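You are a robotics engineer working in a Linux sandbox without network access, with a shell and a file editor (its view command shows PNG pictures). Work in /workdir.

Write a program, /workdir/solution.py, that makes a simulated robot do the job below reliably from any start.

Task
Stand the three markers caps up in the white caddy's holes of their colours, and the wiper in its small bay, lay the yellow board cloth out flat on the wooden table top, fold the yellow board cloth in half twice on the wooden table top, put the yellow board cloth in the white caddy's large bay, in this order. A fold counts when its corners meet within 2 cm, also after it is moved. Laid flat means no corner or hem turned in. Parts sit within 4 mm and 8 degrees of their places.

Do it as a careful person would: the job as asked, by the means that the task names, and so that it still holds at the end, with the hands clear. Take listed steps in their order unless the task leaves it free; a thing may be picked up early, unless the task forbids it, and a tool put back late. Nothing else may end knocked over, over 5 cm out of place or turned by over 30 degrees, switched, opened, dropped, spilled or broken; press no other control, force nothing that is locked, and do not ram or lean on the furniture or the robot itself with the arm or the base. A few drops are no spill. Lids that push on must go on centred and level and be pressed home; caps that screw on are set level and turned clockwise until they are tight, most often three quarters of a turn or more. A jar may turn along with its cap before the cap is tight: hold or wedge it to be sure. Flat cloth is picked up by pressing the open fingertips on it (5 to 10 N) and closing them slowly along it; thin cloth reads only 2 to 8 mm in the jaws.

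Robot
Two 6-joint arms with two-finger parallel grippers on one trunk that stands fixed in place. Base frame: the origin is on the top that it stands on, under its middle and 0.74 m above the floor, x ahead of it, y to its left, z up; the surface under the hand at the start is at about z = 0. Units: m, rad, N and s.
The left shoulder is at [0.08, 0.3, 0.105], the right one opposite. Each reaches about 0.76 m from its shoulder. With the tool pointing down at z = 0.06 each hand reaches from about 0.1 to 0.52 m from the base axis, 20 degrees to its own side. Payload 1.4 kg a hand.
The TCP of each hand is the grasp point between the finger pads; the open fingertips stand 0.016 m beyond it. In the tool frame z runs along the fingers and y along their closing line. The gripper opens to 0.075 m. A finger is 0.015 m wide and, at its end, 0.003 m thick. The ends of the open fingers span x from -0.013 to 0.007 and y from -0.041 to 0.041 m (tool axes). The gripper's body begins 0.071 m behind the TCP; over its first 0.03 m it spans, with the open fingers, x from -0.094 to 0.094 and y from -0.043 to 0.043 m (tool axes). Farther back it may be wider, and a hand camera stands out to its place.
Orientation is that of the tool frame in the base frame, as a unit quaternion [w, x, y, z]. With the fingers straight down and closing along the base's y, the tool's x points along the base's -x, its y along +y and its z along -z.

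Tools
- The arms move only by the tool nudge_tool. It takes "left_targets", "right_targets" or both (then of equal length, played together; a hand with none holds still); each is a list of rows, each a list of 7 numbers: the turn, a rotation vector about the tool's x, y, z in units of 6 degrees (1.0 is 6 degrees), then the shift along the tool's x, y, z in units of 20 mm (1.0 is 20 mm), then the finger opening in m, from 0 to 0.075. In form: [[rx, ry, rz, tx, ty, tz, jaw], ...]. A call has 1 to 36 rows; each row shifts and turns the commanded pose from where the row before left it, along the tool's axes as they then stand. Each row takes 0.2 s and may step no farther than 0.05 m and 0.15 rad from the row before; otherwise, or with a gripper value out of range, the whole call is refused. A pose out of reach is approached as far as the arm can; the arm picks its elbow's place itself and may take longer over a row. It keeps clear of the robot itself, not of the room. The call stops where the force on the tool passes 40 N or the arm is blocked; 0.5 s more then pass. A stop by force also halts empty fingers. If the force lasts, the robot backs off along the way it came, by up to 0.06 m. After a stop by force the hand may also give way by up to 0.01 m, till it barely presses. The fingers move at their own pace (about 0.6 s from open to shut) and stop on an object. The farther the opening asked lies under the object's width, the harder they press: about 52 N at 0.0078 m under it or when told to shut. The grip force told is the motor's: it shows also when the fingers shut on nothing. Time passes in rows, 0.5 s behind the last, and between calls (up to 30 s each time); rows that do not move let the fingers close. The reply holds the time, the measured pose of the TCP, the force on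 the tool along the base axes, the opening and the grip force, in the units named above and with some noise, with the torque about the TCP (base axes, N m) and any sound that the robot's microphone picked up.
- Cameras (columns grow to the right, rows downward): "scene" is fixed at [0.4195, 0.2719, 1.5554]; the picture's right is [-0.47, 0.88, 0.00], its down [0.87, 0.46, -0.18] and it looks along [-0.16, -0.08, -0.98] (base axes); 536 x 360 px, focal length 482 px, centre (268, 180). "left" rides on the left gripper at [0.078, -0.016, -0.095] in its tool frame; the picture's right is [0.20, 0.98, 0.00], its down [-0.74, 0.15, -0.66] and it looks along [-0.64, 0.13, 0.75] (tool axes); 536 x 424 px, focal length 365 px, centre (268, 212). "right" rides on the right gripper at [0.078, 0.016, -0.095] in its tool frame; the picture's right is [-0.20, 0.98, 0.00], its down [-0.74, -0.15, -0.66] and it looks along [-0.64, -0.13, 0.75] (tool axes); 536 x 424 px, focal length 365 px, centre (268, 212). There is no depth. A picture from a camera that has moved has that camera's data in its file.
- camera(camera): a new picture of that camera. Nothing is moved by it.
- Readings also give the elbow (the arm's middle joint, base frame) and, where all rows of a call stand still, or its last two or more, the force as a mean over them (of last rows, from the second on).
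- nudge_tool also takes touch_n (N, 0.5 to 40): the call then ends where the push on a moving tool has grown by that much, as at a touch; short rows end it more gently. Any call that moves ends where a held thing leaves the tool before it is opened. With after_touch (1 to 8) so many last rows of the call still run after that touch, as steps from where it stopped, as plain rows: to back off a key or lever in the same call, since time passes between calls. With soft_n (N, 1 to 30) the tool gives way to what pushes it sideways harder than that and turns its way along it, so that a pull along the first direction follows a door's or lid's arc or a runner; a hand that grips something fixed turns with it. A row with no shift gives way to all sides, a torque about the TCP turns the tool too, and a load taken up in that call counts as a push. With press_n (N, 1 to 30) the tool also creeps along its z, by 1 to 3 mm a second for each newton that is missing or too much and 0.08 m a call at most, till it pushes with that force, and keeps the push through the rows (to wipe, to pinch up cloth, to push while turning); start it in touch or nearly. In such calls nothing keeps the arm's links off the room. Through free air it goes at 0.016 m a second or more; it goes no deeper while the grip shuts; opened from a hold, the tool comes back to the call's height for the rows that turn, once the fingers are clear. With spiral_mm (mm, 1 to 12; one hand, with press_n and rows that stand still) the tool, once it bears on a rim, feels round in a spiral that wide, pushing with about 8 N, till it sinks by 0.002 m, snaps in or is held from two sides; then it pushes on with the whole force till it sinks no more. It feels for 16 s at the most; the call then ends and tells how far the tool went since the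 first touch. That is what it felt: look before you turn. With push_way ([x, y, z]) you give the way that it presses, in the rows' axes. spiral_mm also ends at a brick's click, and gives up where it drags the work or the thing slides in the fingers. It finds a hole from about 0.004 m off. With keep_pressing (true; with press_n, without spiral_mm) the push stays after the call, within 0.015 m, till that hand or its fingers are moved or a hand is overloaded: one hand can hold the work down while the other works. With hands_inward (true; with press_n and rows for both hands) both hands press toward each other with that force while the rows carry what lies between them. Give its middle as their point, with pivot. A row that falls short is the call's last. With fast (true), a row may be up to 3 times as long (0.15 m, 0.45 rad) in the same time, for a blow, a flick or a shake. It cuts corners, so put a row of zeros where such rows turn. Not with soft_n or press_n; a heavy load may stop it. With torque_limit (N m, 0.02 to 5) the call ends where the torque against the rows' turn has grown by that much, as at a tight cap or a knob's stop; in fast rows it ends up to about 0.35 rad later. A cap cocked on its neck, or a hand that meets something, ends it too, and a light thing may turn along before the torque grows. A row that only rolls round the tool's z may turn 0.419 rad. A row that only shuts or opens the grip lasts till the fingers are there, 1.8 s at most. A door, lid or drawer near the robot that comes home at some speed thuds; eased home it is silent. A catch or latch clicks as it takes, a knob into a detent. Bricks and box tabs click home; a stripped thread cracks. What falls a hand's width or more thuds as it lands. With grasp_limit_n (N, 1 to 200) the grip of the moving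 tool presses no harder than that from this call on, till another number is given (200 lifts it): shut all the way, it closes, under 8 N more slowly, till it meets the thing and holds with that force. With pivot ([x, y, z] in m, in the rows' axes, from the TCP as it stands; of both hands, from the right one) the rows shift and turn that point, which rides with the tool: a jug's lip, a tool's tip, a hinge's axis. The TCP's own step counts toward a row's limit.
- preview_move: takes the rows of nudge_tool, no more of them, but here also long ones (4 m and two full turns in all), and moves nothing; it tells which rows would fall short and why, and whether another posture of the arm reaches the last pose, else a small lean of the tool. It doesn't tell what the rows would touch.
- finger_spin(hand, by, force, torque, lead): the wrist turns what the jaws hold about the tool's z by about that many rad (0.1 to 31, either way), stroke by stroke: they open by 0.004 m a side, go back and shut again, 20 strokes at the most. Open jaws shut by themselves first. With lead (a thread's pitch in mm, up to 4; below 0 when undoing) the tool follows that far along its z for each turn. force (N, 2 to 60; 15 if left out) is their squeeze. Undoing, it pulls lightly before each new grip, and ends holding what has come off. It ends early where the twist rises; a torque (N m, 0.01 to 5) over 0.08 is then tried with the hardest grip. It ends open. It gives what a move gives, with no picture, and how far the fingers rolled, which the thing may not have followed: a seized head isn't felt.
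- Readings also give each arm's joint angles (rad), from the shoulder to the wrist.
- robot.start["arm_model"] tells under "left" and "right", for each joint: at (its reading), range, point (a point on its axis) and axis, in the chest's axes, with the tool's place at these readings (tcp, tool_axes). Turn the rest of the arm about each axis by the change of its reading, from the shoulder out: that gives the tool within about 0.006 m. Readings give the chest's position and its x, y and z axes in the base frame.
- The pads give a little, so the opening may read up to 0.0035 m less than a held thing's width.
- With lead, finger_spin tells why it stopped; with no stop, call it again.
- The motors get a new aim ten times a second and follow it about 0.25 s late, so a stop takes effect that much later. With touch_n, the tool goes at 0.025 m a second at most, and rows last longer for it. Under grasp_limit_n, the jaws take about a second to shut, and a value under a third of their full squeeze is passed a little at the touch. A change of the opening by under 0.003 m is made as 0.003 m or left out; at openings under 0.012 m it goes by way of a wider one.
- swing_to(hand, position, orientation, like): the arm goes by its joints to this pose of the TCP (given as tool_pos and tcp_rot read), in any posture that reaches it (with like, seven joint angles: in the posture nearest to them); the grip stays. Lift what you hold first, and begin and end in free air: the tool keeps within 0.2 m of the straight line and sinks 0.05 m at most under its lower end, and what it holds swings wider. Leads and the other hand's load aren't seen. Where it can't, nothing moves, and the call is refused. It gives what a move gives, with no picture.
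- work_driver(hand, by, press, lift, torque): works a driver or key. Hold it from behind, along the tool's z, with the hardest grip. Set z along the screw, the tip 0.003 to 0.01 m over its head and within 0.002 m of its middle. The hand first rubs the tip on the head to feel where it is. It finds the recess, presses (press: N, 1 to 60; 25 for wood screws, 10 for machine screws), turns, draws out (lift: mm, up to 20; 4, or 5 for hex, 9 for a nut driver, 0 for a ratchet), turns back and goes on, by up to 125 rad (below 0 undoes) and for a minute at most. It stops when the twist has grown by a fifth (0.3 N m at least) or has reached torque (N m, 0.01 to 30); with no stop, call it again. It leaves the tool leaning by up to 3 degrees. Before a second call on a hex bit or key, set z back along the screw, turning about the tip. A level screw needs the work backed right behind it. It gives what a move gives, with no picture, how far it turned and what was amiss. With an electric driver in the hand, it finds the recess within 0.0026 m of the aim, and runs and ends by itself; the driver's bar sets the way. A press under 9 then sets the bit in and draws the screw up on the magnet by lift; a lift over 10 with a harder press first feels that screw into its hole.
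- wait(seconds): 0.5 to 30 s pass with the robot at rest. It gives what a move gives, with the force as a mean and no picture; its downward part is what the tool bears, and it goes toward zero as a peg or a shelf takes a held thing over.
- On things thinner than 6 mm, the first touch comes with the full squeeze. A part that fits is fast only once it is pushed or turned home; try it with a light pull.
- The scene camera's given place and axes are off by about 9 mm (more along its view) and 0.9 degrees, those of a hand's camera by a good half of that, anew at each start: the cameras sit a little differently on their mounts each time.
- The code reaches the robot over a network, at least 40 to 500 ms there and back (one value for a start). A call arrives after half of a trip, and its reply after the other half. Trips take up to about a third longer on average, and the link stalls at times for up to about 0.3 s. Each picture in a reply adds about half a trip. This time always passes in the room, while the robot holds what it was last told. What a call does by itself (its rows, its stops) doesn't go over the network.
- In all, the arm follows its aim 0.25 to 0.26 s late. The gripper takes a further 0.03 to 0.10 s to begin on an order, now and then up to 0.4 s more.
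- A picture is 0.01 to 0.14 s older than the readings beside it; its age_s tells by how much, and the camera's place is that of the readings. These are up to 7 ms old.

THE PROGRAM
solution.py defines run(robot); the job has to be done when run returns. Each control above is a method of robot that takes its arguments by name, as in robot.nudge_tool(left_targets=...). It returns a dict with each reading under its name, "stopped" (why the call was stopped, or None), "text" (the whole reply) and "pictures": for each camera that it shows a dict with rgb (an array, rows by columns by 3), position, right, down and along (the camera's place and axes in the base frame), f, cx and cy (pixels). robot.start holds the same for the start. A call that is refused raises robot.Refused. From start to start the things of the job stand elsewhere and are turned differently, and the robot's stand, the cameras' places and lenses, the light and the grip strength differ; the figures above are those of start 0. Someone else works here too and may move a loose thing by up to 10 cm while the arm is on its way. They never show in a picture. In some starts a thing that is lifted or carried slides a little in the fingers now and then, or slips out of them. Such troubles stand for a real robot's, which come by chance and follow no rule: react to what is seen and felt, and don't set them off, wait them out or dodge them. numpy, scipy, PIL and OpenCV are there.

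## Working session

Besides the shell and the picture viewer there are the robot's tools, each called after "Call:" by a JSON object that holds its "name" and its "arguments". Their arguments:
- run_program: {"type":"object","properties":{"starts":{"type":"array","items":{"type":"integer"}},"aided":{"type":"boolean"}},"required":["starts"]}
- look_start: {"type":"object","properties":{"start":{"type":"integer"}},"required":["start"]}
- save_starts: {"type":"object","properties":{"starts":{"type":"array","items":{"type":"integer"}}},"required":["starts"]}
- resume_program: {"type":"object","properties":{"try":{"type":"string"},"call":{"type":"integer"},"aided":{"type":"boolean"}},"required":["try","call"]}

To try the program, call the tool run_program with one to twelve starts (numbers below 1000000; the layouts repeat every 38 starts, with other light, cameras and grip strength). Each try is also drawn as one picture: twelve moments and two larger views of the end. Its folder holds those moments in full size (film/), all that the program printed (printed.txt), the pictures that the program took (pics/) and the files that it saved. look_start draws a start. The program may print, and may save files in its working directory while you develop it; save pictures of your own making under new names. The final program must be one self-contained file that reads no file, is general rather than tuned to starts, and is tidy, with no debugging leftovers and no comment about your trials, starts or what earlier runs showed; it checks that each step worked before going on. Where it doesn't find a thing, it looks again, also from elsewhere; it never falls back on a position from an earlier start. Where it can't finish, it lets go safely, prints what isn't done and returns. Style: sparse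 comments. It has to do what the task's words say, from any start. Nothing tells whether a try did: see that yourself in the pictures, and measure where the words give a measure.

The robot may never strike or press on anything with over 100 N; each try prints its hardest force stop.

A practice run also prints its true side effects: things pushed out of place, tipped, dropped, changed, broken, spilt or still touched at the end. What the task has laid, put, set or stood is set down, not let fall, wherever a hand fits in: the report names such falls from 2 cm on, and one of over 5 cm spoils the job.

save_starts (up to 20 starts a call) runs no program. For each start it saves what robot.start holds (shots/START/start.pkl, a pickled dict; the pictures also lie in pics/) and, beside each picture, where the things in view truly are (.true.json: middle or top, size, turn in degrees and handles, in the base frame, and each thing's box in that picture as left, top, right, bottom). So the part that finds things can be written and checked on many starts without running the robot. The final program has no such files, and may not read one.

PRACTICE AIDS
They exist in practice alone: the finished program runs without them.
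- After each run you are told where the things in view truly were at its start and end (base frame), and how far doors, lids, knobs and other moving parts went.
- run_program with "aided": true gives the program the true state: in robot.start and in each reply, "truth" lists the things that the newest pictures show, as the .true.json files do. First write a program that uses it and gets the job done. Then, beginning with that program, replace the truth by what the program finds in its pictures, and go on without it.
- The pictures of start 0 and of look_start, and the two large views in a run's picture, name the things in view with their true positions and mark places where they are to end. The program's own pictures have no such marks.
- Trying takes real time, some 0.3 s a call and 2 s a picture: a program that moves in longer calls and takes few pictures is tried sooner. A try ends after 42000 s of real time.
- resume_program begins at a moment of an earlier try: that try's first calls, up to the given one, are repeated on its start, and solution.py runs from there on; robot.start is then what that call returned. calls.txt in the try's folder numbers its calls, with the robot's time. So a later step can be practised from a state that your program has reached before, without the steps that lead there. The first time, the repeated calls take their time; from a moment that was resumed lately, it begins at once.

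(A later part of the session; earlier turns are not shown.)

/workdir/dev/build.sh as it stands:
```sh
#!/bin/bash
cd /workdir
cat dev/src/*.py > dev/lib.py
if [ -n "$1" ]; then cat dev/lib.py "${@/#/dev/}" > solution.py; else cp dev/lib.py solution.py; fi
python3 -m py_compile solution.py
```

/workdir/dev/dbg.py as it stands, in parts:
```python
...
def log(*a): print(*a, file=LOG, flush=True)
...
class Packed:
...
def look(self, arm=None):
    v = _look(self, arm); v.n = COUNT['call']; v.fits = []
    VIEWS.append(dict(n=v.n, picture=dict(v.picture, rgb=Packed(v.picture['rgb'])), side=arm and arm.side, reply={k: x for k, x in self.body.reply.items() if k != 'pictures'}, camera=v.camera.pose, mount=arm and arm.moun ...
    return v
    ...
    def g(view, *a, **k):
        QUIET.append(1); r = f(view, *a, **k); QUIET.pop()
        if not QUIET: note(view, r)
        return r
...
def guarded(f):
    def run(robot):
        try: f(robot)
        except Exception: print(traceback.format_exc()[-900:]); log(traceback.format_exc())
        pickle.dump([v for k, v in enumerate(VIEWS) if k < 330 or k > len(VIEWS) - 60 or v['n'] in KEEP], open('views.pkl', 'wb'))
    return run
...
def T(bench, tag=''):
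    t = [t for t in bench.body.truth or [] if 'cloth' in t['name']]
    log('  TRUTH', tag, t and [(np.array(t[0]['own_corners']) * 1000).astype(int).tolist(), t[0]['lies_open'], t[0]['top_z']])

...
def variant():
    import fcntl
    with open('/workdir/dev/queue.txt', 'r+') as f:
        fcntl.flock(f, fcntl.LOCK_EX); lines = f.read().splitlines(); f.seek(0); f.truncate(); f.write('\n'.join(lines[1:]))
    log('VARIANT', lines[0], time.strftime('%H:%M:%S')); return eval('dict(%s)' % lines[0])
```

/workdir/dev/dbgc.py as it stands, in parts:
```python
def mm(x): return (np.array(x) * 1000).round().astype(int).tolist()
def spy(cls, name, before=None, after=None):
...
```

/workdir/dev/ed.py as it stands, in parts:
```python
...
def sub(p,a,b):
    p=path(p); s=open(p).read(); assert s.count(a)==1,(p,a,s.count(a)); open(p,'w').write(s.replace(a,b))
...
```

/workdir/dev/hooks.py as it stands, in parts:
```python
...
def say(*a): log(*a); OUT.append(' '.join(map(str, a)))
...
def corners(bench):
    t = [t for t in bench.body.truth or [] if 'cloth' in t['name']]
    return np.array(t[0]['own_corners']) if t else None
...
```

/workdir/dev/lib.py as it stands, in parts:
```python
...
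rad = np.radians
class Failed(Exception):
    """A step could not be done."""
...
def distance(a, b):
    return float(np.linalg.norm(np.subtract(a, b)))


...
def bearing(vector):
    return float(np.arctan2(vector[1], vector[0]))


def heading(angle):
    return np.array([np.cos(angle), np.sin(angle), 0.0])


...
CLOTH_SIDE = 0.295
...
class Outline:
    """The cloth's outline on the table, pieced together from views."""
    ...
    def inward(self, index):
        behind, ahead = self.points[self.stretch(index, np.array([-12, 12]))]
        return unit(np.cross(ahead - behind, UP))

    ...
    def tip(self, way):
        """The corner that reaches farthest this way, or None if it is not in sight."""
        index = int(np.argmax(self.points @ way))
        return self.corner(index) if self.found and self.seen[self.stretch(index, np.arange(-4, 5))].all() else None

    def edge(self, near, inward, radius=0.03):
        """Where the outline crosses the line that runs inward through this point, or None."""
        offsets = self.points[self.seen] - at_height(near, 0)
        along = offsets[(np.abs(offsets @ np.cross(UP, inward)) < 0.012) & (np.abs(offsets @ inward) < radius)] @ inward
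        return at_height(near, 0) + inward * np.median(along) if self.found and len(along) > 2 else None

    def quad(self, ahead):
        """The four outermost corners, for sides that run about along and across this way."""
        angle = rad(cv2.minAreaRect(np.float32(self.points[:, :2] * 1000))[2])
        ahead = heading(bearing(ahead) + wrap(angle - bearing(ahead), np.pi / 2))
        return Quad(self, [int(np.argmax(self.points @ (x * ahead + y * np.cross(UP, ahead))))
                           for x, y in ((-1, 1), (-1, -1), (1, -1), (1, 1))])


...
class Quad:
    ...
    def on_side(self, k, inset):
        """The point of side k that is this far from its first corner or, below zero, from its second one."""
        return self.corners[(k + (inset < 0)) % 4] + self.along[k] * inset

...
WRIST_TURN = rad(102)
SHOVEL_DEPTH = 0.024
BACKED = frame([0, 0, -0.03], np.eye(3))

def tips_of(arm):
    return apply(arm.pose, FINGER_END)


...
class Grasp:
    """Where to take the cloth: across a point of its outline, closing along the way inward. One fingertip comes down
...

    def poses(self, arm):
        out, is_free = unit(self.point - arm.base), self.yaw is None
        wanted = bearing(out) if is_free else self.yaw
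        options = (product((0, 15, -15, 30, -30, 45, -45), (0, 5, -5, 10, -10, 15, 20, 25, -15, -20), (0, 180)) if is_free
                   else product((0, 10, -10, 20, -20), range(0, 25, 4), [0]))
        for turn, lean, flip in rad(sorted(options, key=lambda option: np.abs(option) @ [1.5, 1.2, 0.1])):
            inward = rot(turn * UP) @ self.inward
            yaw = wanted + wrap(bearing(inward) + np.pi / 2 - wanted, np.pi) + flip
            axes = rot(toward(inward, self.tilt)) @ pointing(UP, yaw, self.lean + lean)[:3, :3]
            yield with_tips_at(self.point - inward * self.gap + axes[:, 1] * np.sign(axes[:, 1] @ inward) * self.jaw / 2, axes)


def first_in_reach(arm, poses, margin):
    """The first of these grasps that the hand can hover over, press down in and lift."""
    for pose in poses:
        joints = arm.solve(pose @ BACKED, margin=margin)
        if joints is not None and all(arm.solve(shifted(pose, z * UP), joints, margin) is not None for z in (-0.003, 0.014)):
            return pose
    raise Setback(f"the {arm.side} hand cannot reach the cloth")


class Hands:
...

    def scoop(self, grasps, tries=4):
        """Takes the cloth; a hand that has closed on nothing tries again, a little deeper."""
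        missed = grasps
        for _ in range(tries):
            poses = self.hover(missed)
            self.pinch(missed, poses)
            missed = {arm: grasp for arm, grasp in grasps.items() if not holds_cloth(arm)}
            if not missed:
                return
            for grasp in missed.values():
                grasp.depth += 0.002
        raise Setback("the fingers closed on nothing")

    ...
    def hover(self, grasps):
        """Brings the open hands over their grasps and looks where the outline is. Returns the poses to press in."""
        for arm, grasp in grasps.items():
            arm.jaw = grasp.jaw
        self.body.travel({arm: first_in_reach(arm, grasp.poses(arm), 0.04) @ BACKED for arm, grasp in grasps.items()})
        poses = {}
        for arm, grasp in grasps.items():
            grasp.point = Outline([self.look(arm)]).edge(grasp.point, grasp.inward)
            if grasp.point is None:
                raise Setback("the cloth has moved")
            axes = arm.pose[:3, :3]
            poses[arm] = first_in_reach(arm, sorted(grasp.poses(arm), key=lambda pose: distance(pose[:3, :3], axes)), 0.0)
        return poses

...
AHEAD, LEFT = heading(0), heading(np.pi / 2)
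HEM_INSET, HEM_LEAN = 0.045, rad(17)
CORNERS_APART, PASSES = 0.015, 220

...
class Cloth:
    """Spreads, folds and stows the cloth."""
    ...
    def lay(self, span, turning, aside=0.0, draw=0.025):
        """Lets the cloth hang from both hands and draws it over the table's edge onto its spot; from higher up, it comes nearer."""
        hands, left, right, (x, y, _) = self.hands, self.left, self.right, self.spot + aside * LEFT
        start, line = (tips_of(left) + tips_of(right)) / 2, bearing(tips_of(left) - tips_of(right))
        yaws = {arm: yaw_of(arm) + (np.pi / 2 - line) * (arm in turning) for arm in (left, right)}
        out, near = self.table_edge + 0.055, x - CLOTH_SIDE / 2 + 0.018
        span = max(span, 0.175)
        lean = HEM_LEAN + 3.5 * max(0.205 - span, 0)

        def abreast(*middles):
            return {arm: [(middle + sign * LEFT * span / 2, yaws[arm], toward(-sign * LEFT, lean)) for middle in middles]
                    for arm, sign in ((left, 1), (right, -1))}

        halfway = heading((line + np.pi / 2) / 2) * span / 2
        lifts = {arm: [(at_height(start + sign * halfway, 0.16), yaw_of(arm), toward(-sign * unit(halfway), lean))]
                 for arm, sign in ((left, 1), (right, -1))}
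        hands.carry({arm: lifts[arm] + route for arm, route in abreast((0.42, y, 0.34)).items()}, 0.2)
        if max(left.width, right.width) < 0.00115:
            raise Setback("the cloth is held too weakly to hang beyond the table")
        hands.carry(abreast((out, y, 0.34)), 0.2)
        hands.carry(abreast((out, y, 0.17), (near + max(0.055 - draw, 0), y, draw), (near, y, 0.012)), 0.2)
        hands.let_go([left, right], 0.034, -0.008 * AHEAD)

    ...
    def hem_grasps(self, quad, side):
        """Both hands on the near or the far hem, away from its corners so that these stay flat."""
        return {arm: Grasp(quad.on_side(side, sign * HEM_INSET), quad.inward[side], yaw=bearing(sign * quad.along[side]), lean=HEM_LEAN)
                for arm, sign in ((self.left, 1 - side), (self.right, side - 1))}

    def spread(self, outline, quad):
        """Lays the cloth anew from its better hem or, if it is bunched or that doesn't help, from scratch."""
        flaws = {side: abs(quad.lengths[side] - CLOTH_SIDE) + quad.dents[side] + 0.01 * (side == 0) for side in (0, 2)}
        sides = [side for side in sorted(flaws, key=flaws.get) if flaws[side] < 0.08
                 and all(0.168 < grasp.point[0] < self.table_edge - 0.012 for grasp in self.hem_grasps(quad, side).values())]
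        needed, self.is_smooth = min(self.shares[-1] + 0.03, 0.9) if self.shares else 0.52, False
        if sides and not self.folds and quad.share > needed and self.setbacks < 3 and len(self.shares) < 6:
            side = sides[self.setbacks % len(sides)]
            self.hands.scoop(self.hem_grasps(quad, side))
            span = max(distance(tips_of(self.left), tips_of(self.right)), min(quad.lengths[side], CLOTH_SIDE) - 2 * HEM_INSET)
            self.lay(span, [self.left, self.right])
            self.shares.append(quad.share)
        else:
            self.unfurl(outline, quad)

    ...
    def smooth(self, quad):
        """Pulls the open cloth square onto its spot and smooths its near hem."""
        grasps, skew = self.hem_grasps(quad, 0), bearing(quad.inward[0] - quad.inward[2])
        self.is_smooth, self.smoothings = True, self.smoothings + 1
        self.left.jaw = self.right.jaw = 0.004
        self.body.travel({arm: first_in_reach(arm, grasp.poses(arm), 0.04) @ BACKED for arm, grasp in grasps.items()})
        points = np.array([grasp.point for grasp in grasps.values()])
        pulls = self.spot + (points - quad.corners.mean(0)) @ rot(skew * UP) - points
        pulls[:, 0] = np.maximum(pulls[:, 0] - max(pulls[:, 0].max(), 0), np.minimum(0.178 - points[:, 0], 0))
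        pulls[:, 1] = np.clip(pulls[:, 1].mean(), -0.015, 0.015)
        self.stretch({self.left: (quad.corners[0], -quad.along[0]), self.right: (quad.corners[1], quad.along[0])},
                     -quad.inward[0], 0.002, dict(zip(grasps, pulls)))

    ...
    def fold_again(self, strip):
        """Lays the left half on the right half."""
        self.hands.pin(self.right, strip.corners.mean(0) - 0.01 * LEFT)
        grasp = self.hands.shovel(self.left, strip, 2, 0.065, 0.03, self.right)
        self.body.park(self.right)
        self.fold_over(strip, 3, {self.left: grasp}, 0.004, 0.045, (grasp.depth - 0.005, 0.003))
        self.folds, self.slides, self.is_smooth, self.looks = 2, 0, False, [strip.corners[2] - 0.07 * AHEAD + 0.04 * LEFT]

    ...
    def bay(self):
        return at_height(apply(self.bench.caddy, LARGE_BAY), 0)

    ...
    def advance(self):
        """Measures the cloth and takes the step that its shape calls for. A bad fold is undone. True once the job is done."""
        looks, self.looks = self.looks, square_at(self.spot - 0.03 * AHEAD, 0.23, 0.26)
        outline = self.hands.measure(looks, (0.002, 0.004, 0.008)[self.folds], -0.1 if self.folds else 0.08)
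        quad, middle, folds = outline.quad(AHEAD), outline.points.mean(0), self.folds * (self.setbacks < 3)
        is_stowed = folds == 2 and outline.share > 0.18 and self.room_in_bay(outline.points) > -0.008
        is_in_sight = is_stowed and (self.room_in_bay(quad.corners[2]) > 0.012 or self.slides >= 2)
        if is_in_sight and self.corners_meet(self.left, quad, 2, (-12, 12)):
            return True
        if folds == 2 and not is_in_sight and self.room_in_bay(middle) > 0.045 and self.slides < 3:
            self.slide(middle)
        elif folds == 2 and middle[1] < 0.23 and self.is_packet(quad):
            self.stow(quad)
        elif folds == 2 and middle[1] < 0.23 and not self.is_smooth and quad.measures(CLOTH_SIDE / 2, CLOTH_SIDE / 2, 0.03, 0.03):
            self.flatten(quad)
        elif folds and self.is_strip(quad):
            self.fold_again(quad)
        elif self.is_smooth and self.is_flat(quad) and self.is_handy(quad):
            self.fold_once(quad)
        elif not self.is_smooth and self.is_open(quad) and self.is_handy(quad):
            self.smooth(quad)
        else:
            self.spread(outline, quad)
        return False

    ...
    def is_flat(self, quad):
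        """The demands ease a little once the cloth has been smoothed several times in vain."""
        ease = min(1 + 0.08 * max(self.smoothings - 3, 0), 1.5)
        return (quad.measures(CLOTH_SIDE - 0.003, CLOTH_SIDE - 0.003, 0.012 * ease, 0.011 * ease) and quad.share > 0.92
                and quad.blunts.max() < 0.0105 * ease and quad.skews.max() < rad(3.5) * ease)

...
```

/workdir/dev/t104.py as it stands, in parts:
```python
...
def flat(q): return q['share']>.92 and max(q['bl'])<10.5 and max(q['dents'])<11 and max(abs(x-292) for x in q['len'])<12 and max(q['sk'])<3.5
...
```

```bash
cd /workdir/dev; cat ed.py; cat > e6.py <<'E'
from ed import sub
sub('i_hands','''SHOVEL_DEPTH = 0.024
''','''SHOVEL_DEPTH, HEM_INSET, HEM_LEAN = 0.024, 0.012, rad(17)
''')
sub('j_cloth','''HEM_INSET, HEM_LEAN = 0.045, rad(17)
''','')
sub('i_hands','''    def poses(self, arm):
        out, is_free''','''    def point_in(self, outline):
        return outline.edge(self.point, self.inward)

    def poses(self, arm):
        out, is_free''')
sub('i_hands','''

def first_in_reach(''','''

class HemGrasp(Grasp):
    """A grasp on a hem, so near its corner that no flap is left to turn in."""

    def __init__(self, corner, along, inward):
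        super().__init__(corner + HEM_INSET * along, inward, gap=0.007, tilt=rad(3.5), yaw=bearing(along), lean=HEM_LEAN)

    def point_in(self, outline):
        along, point = heading(self.yaw), self.point
        end = outline.tip(-along - self.inward)
        if end is not None and end.is_square and distance(end.apex + HEM_INSET * along, point) < 0.018:
            point = end.apex + HEM_INSET * along
        hem = outline.edge(point + 0.012 * along, self.inward)
        return None if hem is None else hem - 0.012 * along


def first_in_reach(''')
sub('i_hands','''grasp.point = Outline([self.look(arm)]).edge(grasp.point, grasp.inward)''','''grasp.point = grasp.point_in(Outline([self.look(arm)]))''')
sub('i_hands','def scoop(self, grasps, tries=4):','def scoop(self, grasps, tries=3):')
sub('j_cloth','''        """Both hands on the near or the far hem, away from its corners so that these stay flat."""
        return {arm: Grasp(quad.on_side(side, sign * HEM_INSET), quad.inward[side], yaw=bearing(sign * quad.along[side]), lean=HEM_LEAN)
''','''        """Both hands on the near or the far hem."""
        return {arm: HemGrasp(quad.corners[side + (sign < 0)], sign * quad.along[side], quad.inward[side])
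''')
sub('j_cloth','self.hands.scoop(self.hem_grasps(quad, side))','self.hands.scoop(self.hem_grasps(quad, side), tries=2)')
sub('j_cloth','x - CLOTH_SIDE / 2 + 0.018','x - CLOTH_SIDE / 2 + 0.004')
sub('j_cloth','0.034, -0.008 * AHEAD','0.034, -0.005 * AHEAD')
sub('j_cloth','0.01 * (side == 0)','0.025 * (side == 0)')
sub('j_cloth','len(self.shares) < 6','len(self.shares) < 8')
sub('j_cloth','0.178 - points[:, 0]','0.184 - points[:, 0]')
sub('j_cloth','(grasp.depth - 0.005, 0.003)','(grasp.depth - 0.005, 0.007)')
sub('j_cloth','elif self.is_smooth and self.is_flat(quad)','elif (self.is_smooth or not self.setbacks) and self.is_flat(quad)')
E
python3 e6.py; cat > exp_s11.py <<'E'
PEEK = False; BEGAN = time.time(); CAP = 84 * 60
try: VAR = variant()
except Exception: VAR = dict(inset=12)
HEM_INSET = VAR['inset'] / 1000
spy(Cloth, 'fold_over', None, lambda s, r, quad, side, *a: (s.bench.look(s.left), T(s.bench, 'LANDED%d' % side)))
spy(HemGrasp, 'point_in', None, lambda g, p, o: log('  POINT', mm(g.point), p is not None and mm(p - g.point)))
_advance = Cloth.advance
def advance(self):
    age = time.time() - BEGAN
    if age > CAP - 300 and LAST[0] not in ('fold_once', 'fold_again', 'flatten', 'stow', 'slide') or age > CAP + 240: raise Failed('time')
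    if not _advance(self): return False
    C = corners(self.bench); say('DONE', COUNT['call'], int(age / 60), C is not None and mm(max(distance(a, b) for a, b in combinations(C, 2)))); print(OUT[-1])
    if age > CAP - 900: return True
    self.setbacks = 3; self.looks = [self.bay()]
    return _advance(self)
Cloth.advance = advance
run = guarded(run)
E
cd ..; echo "inset=12" > dev/queue.txt; dev/build.sh dbg.py dbgc.py hooks.py var_stow.py exp_s11.py; python3 dev/mock.py 2>&1 | tail -12;  grep "SCOOP\|!!\|POINT\|==\|LANDED" /tmp/mock/log.txt | head -30 | cut -c1-220
```

```text
def path(p): return '/workdir/dev/' + (p if p.endswith('.py') else 'src/' + p + '.py')
def sub(p,a,b):
    p=path(p); s=open(p).read(); assert s.count(a)==1,(p,a,s.count(a)); open(p,'w').write(s.replace(a,b))
def between(p,a,b,new):
    p=path(p); s=open(p).read(); assert s.count(a)==1,(p,a,s.count(a)); i=s.index(a); j=s.index(b,i) if b else len(s); open(p,'w').write(s[:i]+new+s[j:])
spread 10.5
DONE 114 0 0
Traceback (most recent call last):
  File "/workdir/dev/mock.py", line 48, in <module>
    cloth=Cloth(bench); cloth.put_away(); print('ok',robot.clock)
                        ~~~~~~~~~~~~~~^^
  File "/workdir/solution.py", line 2291, in g
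    try: r = f(self, *a, **k)
             ~^^^^^^^^^^^^^^^
  File "/workdir/solution.py", line 2127, in put_away
    raise Failed("the cloth could not be folded and put away")
solution.Failed: the cloth could not be folded and put away
== put_away call 0 00:25:36
== fold_once call 16 00:25:37
  POINT [188, 244, 0] [0, 0, 0]
  POINT [188, -24, 0] [0, 0, 0]
SCOOP {'kind': 'fold_once', 'arm': 'l', 'n': 23, 'depth': 16, 'gap': 7, 'tilt': 3.5, 'io': 0.92, 'lean': 16, 'true_tilt': 3.5, 'true_gap': 7.1, 'z': -2.3, 'w': 3.0, 'held': True}
SCOOP {'kind': 'fold_once', 'arm': 'r', 'n': 23, 'depth': 16, 'gap': 7, 'tilt': 3.5, 'io': 0.42, 'lean': 16, 'true_tilt': 3.5, 'true_gap': 7.1, 'z': -2.3, 'w': 3.0, 'held': True}
  TRUTH LANDED0 [[[187, 257, 0], [187, -37, 0], [482, -37, 0], [482, 257, 0]], 1, 0]
== fold_again call 52 00:25:39
  TRUTH LANDED3 [[[494, 261, 2], [472, -37, 2], [482, -37, 0], [482, 257, 0]], 1, 0]
== stow call 86 00:25:39
== spread call 118 00:25:41
== unfurl call 118 00:25:41
SCOOP {'kind': 'unfurl', 'arm': 'l', 'n': 124, 'depth': 18, 'gap': 18, 'tilt': 0.0, 'io': 0.0, 'lean': 0, 'true_tilt': -0.0, 'true_gap': 18.0, 'z': 5.0, 'w': 3.0, 'held': True}
  !! catch the hanging corner was not caught
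== set_down call 157 00:25:42
== spread call 175 00:25:43
== unfurl call 175 00:25:43
SCOOP {'kind': 'unfurl', 'arm': 'l', 'n': 181, 'depth': 18, 'gap': 18, 'tilt': 0.0, 'io': 0.0, 'lean': 0, 'true_tilt': -0.0, 'true_gap': 18.0, 'z': 5.0, 'w': 3.0, 'held': True}
  !! catch the hanging corner was not caught
== set_down call 214 00:25:44
== spread call 232 00:25:45
== unfurl call 232 00:25:45
SCOOP {'kind': 'unfurl', 'arm': 'l', 'n': 238, 'depth': 18, 'gap': 18, 'tilt': 0.0, 'io': 0.0, 'lean': 0, 'true_tilt': -0.0, 'true_gap': 18.0, 'z': 5.0, 'w': 3.0, 'held': True}
  !! catch the hanging corner was not caught
== set_down call 271 00:25:46
== spread call 289 00:25:47
== unfurl call 289 00:25:47
SCOOP {'kind': 'unfurl', 'arm': 'l', 'n': 295, 'depth': 18, 'gap': 18, 'tilt': 0.0, 'io': 0.0, 'lean': 0, 'true_tilt': -0.0, 'true_gap': 18.0, 'z': 5.0, 'w': 3.0, 'held': True}
  !! catch the hanging corner was not caught
== set_down call 328 00:25:48
```

```bash
cd /workdir/dev; cat > e7.py <<'E'
from ed import sub
sub('i_hands','''yaw=None, lean=0.0):
        self.point, self.inward, self.yaw, self.lean = point, inward, yaw, lean
''','''yaw=None, lean=0.0, corner=None):
        self.point, self.inward, self.yaw, self.lean, self.corner = point, inward, yaw, lean, corner
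''')
sub('i_hands','''yaw=bearing(along), lean=HEM_LEAN)

    def point_in(self, outline):
        along, point = heading(self.yaw), self.point
        end = outline.tip(-along - self.inward)
        if end is not None and end.is_square and distance(end.apex + HEM_INSET * along, point) < 0.018:
            point = end.apex + HEM_INSET * along
        hem = outline.edge(point + 0.012 * along, self.inward)
''','''yaw=bearing(along), lean=HEM_LEAN, corner=corner)

    def point_in(self, outline):
        along = heading(self.yaw)
        end = outline.tip(-along - self.inward)
        if end is not None and end.is_square and distance(end.apex, self.corner) < 0.02:
            self.corner = end.apex
        hem = outline.edge(self.corner + (HEM_INSET + 0.012) * along, self.inward)
''')
sub('i_hands','''            return Grasp(held + quad.along[3] * ((tips_of(arm) - held) @ quad.along[3]), inward, (tips_of(arm) - held) @ inward)
''','''            miss = tips_of(arm) - held
            return Grasp(held + quad.along[3] * (miss @ quad.along[3]), inward, miss @ inward, corner=quad.corners[3])
''')
sub('j_cloth','''        insets = {arm: (grasp.point - quad.corners[side + (arm is self.right)]) @ quad.along[side] for arm, grasp in grasps.items()}
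        outs = {arm: -along * np.sign(inset) for arm, inset in insets.items()}
''','''        insets = {arm: (grasp.point - grasp.corner) @ quad.along[side] for arm, grasp in grasps.items()}
        outs = {arm: along if arm is self.right else -along for arm in grasps}
''')
E
python3 e7.py; cd ..; echo "inset=12" > dev/queue.txt; dev/build.sh dbg.py dbgc.py hooks.py var_stow.py exp_s11.py; python3 dev/mock.py 2>&1 | grep -v "^ " | tail -12;  grep -A32 "== fold_once" /tmp/mock/log.txt | cut -c1-160 | head -40; for k in 1 2 3 4 5 6; do for i in 12 24; do echo "inset=$i"; done; done > dev/queue.txt
```

```text
fold_once done at 47
spread 10.1
spread 9.8
fold_again done at 115
spread 10.6
stow done at 164
spread 10.6
spread 10.5
DONE 114 0 0
Traceback (most recent call last):
solution.Failed: the cloth could not be folded and put away
== fold_once call 16 00:26:36
17 t20.9 l8 [189.7 254.6  45.5] w23.0 g0 f0 roll3.5 r8 [189.7 -34.6  45.5] w23.0 g0 f0 roll-3.5   
18 camera left
  sight [188, 232, 0] [0, 0, 0]
  POINT [188, 244, 0] [0, 0, 0]
19 camera right
  sight [188, -12, 0] [0, 0, 0]
  POINT [188, -24, 0] [0, 0, 0]
  TRUTH hover [[[187, 257, 0], [187, -37, 0], [482, -37, 0], [482, 257, 0]], 1, 0]
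20 t23.0 l4 [191.4 245.9  13.9] w23.0 g0 f0 roll3.5 r4 [191.5 -25.9  13.9] w23.0 g0 f0 roll-3.5   
21 t24.1 l2 [191.4 245.9  13.9] w23.0 g0 f0 roll3.5 r2 [191.5 -25.9  13.9] w23.0 g0 f0 roll-3.5 {'press_n': 6, 'push_way': [0.2923717047225903, 0.0, 0.956304755
22 t25.0 l1 [191.4 245.9  13.9] w3.0 g30 f0 roll3.5 r1 [191.5 -25.9  13.9] w3.0 g30 f0 roll-3.5 {'press_n': 6, 'push_way': [0.2923717047225903, 0.0, 0.956304755
23 t26.3 l3 [198.4 245.9  47.9] w3.0 g30 f0 roll3.5 r3 [198.5 -25.9  47.9] w3.0 g30 f0 roll-3.5   
SCOOP {'kind': 'fold_once', 'arm': 'l', 'n': 23, 'depth': 16, 'gap': 7, 'tilt': 3.5, 'io': 0.92, 'lean': 16, 'true_tilt': 3.5, 'true_gap': 7.1, 'z': -2.3, 'w': 
SCOOP {'kind': 'fold_once', 'arm': 'r', 'n': 23, 'depth': 16, 'gap': 7, 'tilt': 3.5, 'io': 0.42, 'lean': 16, 'true_tilt': 3.5, 'true_gap': 7.1, 'z': -2.3, 'w': 
24 t28.8 l9 [388.9 245.9  94.2] w3.0 g30 f0 roll0.2 r9 [388.8 -25.9  94.2] w3.0 g30 f0 roll-0.2   
25 camera left
  sight [482, 232, 0] [0, 0, 0]
  SIGHT l 25 tips [389, 244, 78] corner [482, 257, 0] moved [0, 1, 0]
  TRUTH sight [[[187, 257, 0], [187, -37, 0], [482, -37, 0], [482, 257, 0]], 1, 0]
26 camera right
  sight [482, -12, 0] [0, 0, 0]
  SIGHT r 26 tips [389, -24, 78] corner [482, -37, 0] moved [0, -1, 0]
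  TRUTH sight [[[187, 257, 0], [187, -37, 0], [482, -37, 0], [482, 257, 0]], 1, 0]
27 t31.3 l6 [467.  247.3  27.2] w3.0 g30 f0 roll0.2 r6 [467.  -27.2  27.2] w3.0 g30 f0 roll-0.2   
28 camera left
  sight [482, 233, 0] [0, 0, 0]
  SIGHT l 28 tips [467, 245, 11] corner [482, 258, 0] moved [0, 0, 0]
  TRUTH sight [[[187, 257, 0], [187, -37, 0], [482, -37, 0], [482, 257, 0]], 1, 0]
29 camera right
  sight [482, -13, 0] [0, 0, 0]
  SIGHT r 29 tips [467, -25, 11] corner [482, -38, 0] moved [0, 0, 0]
  TRUTH sight [[[187, 257, 0], [187, -37, 0], [482, -37, 0], [482, 257, 0]], 1, 0]
```

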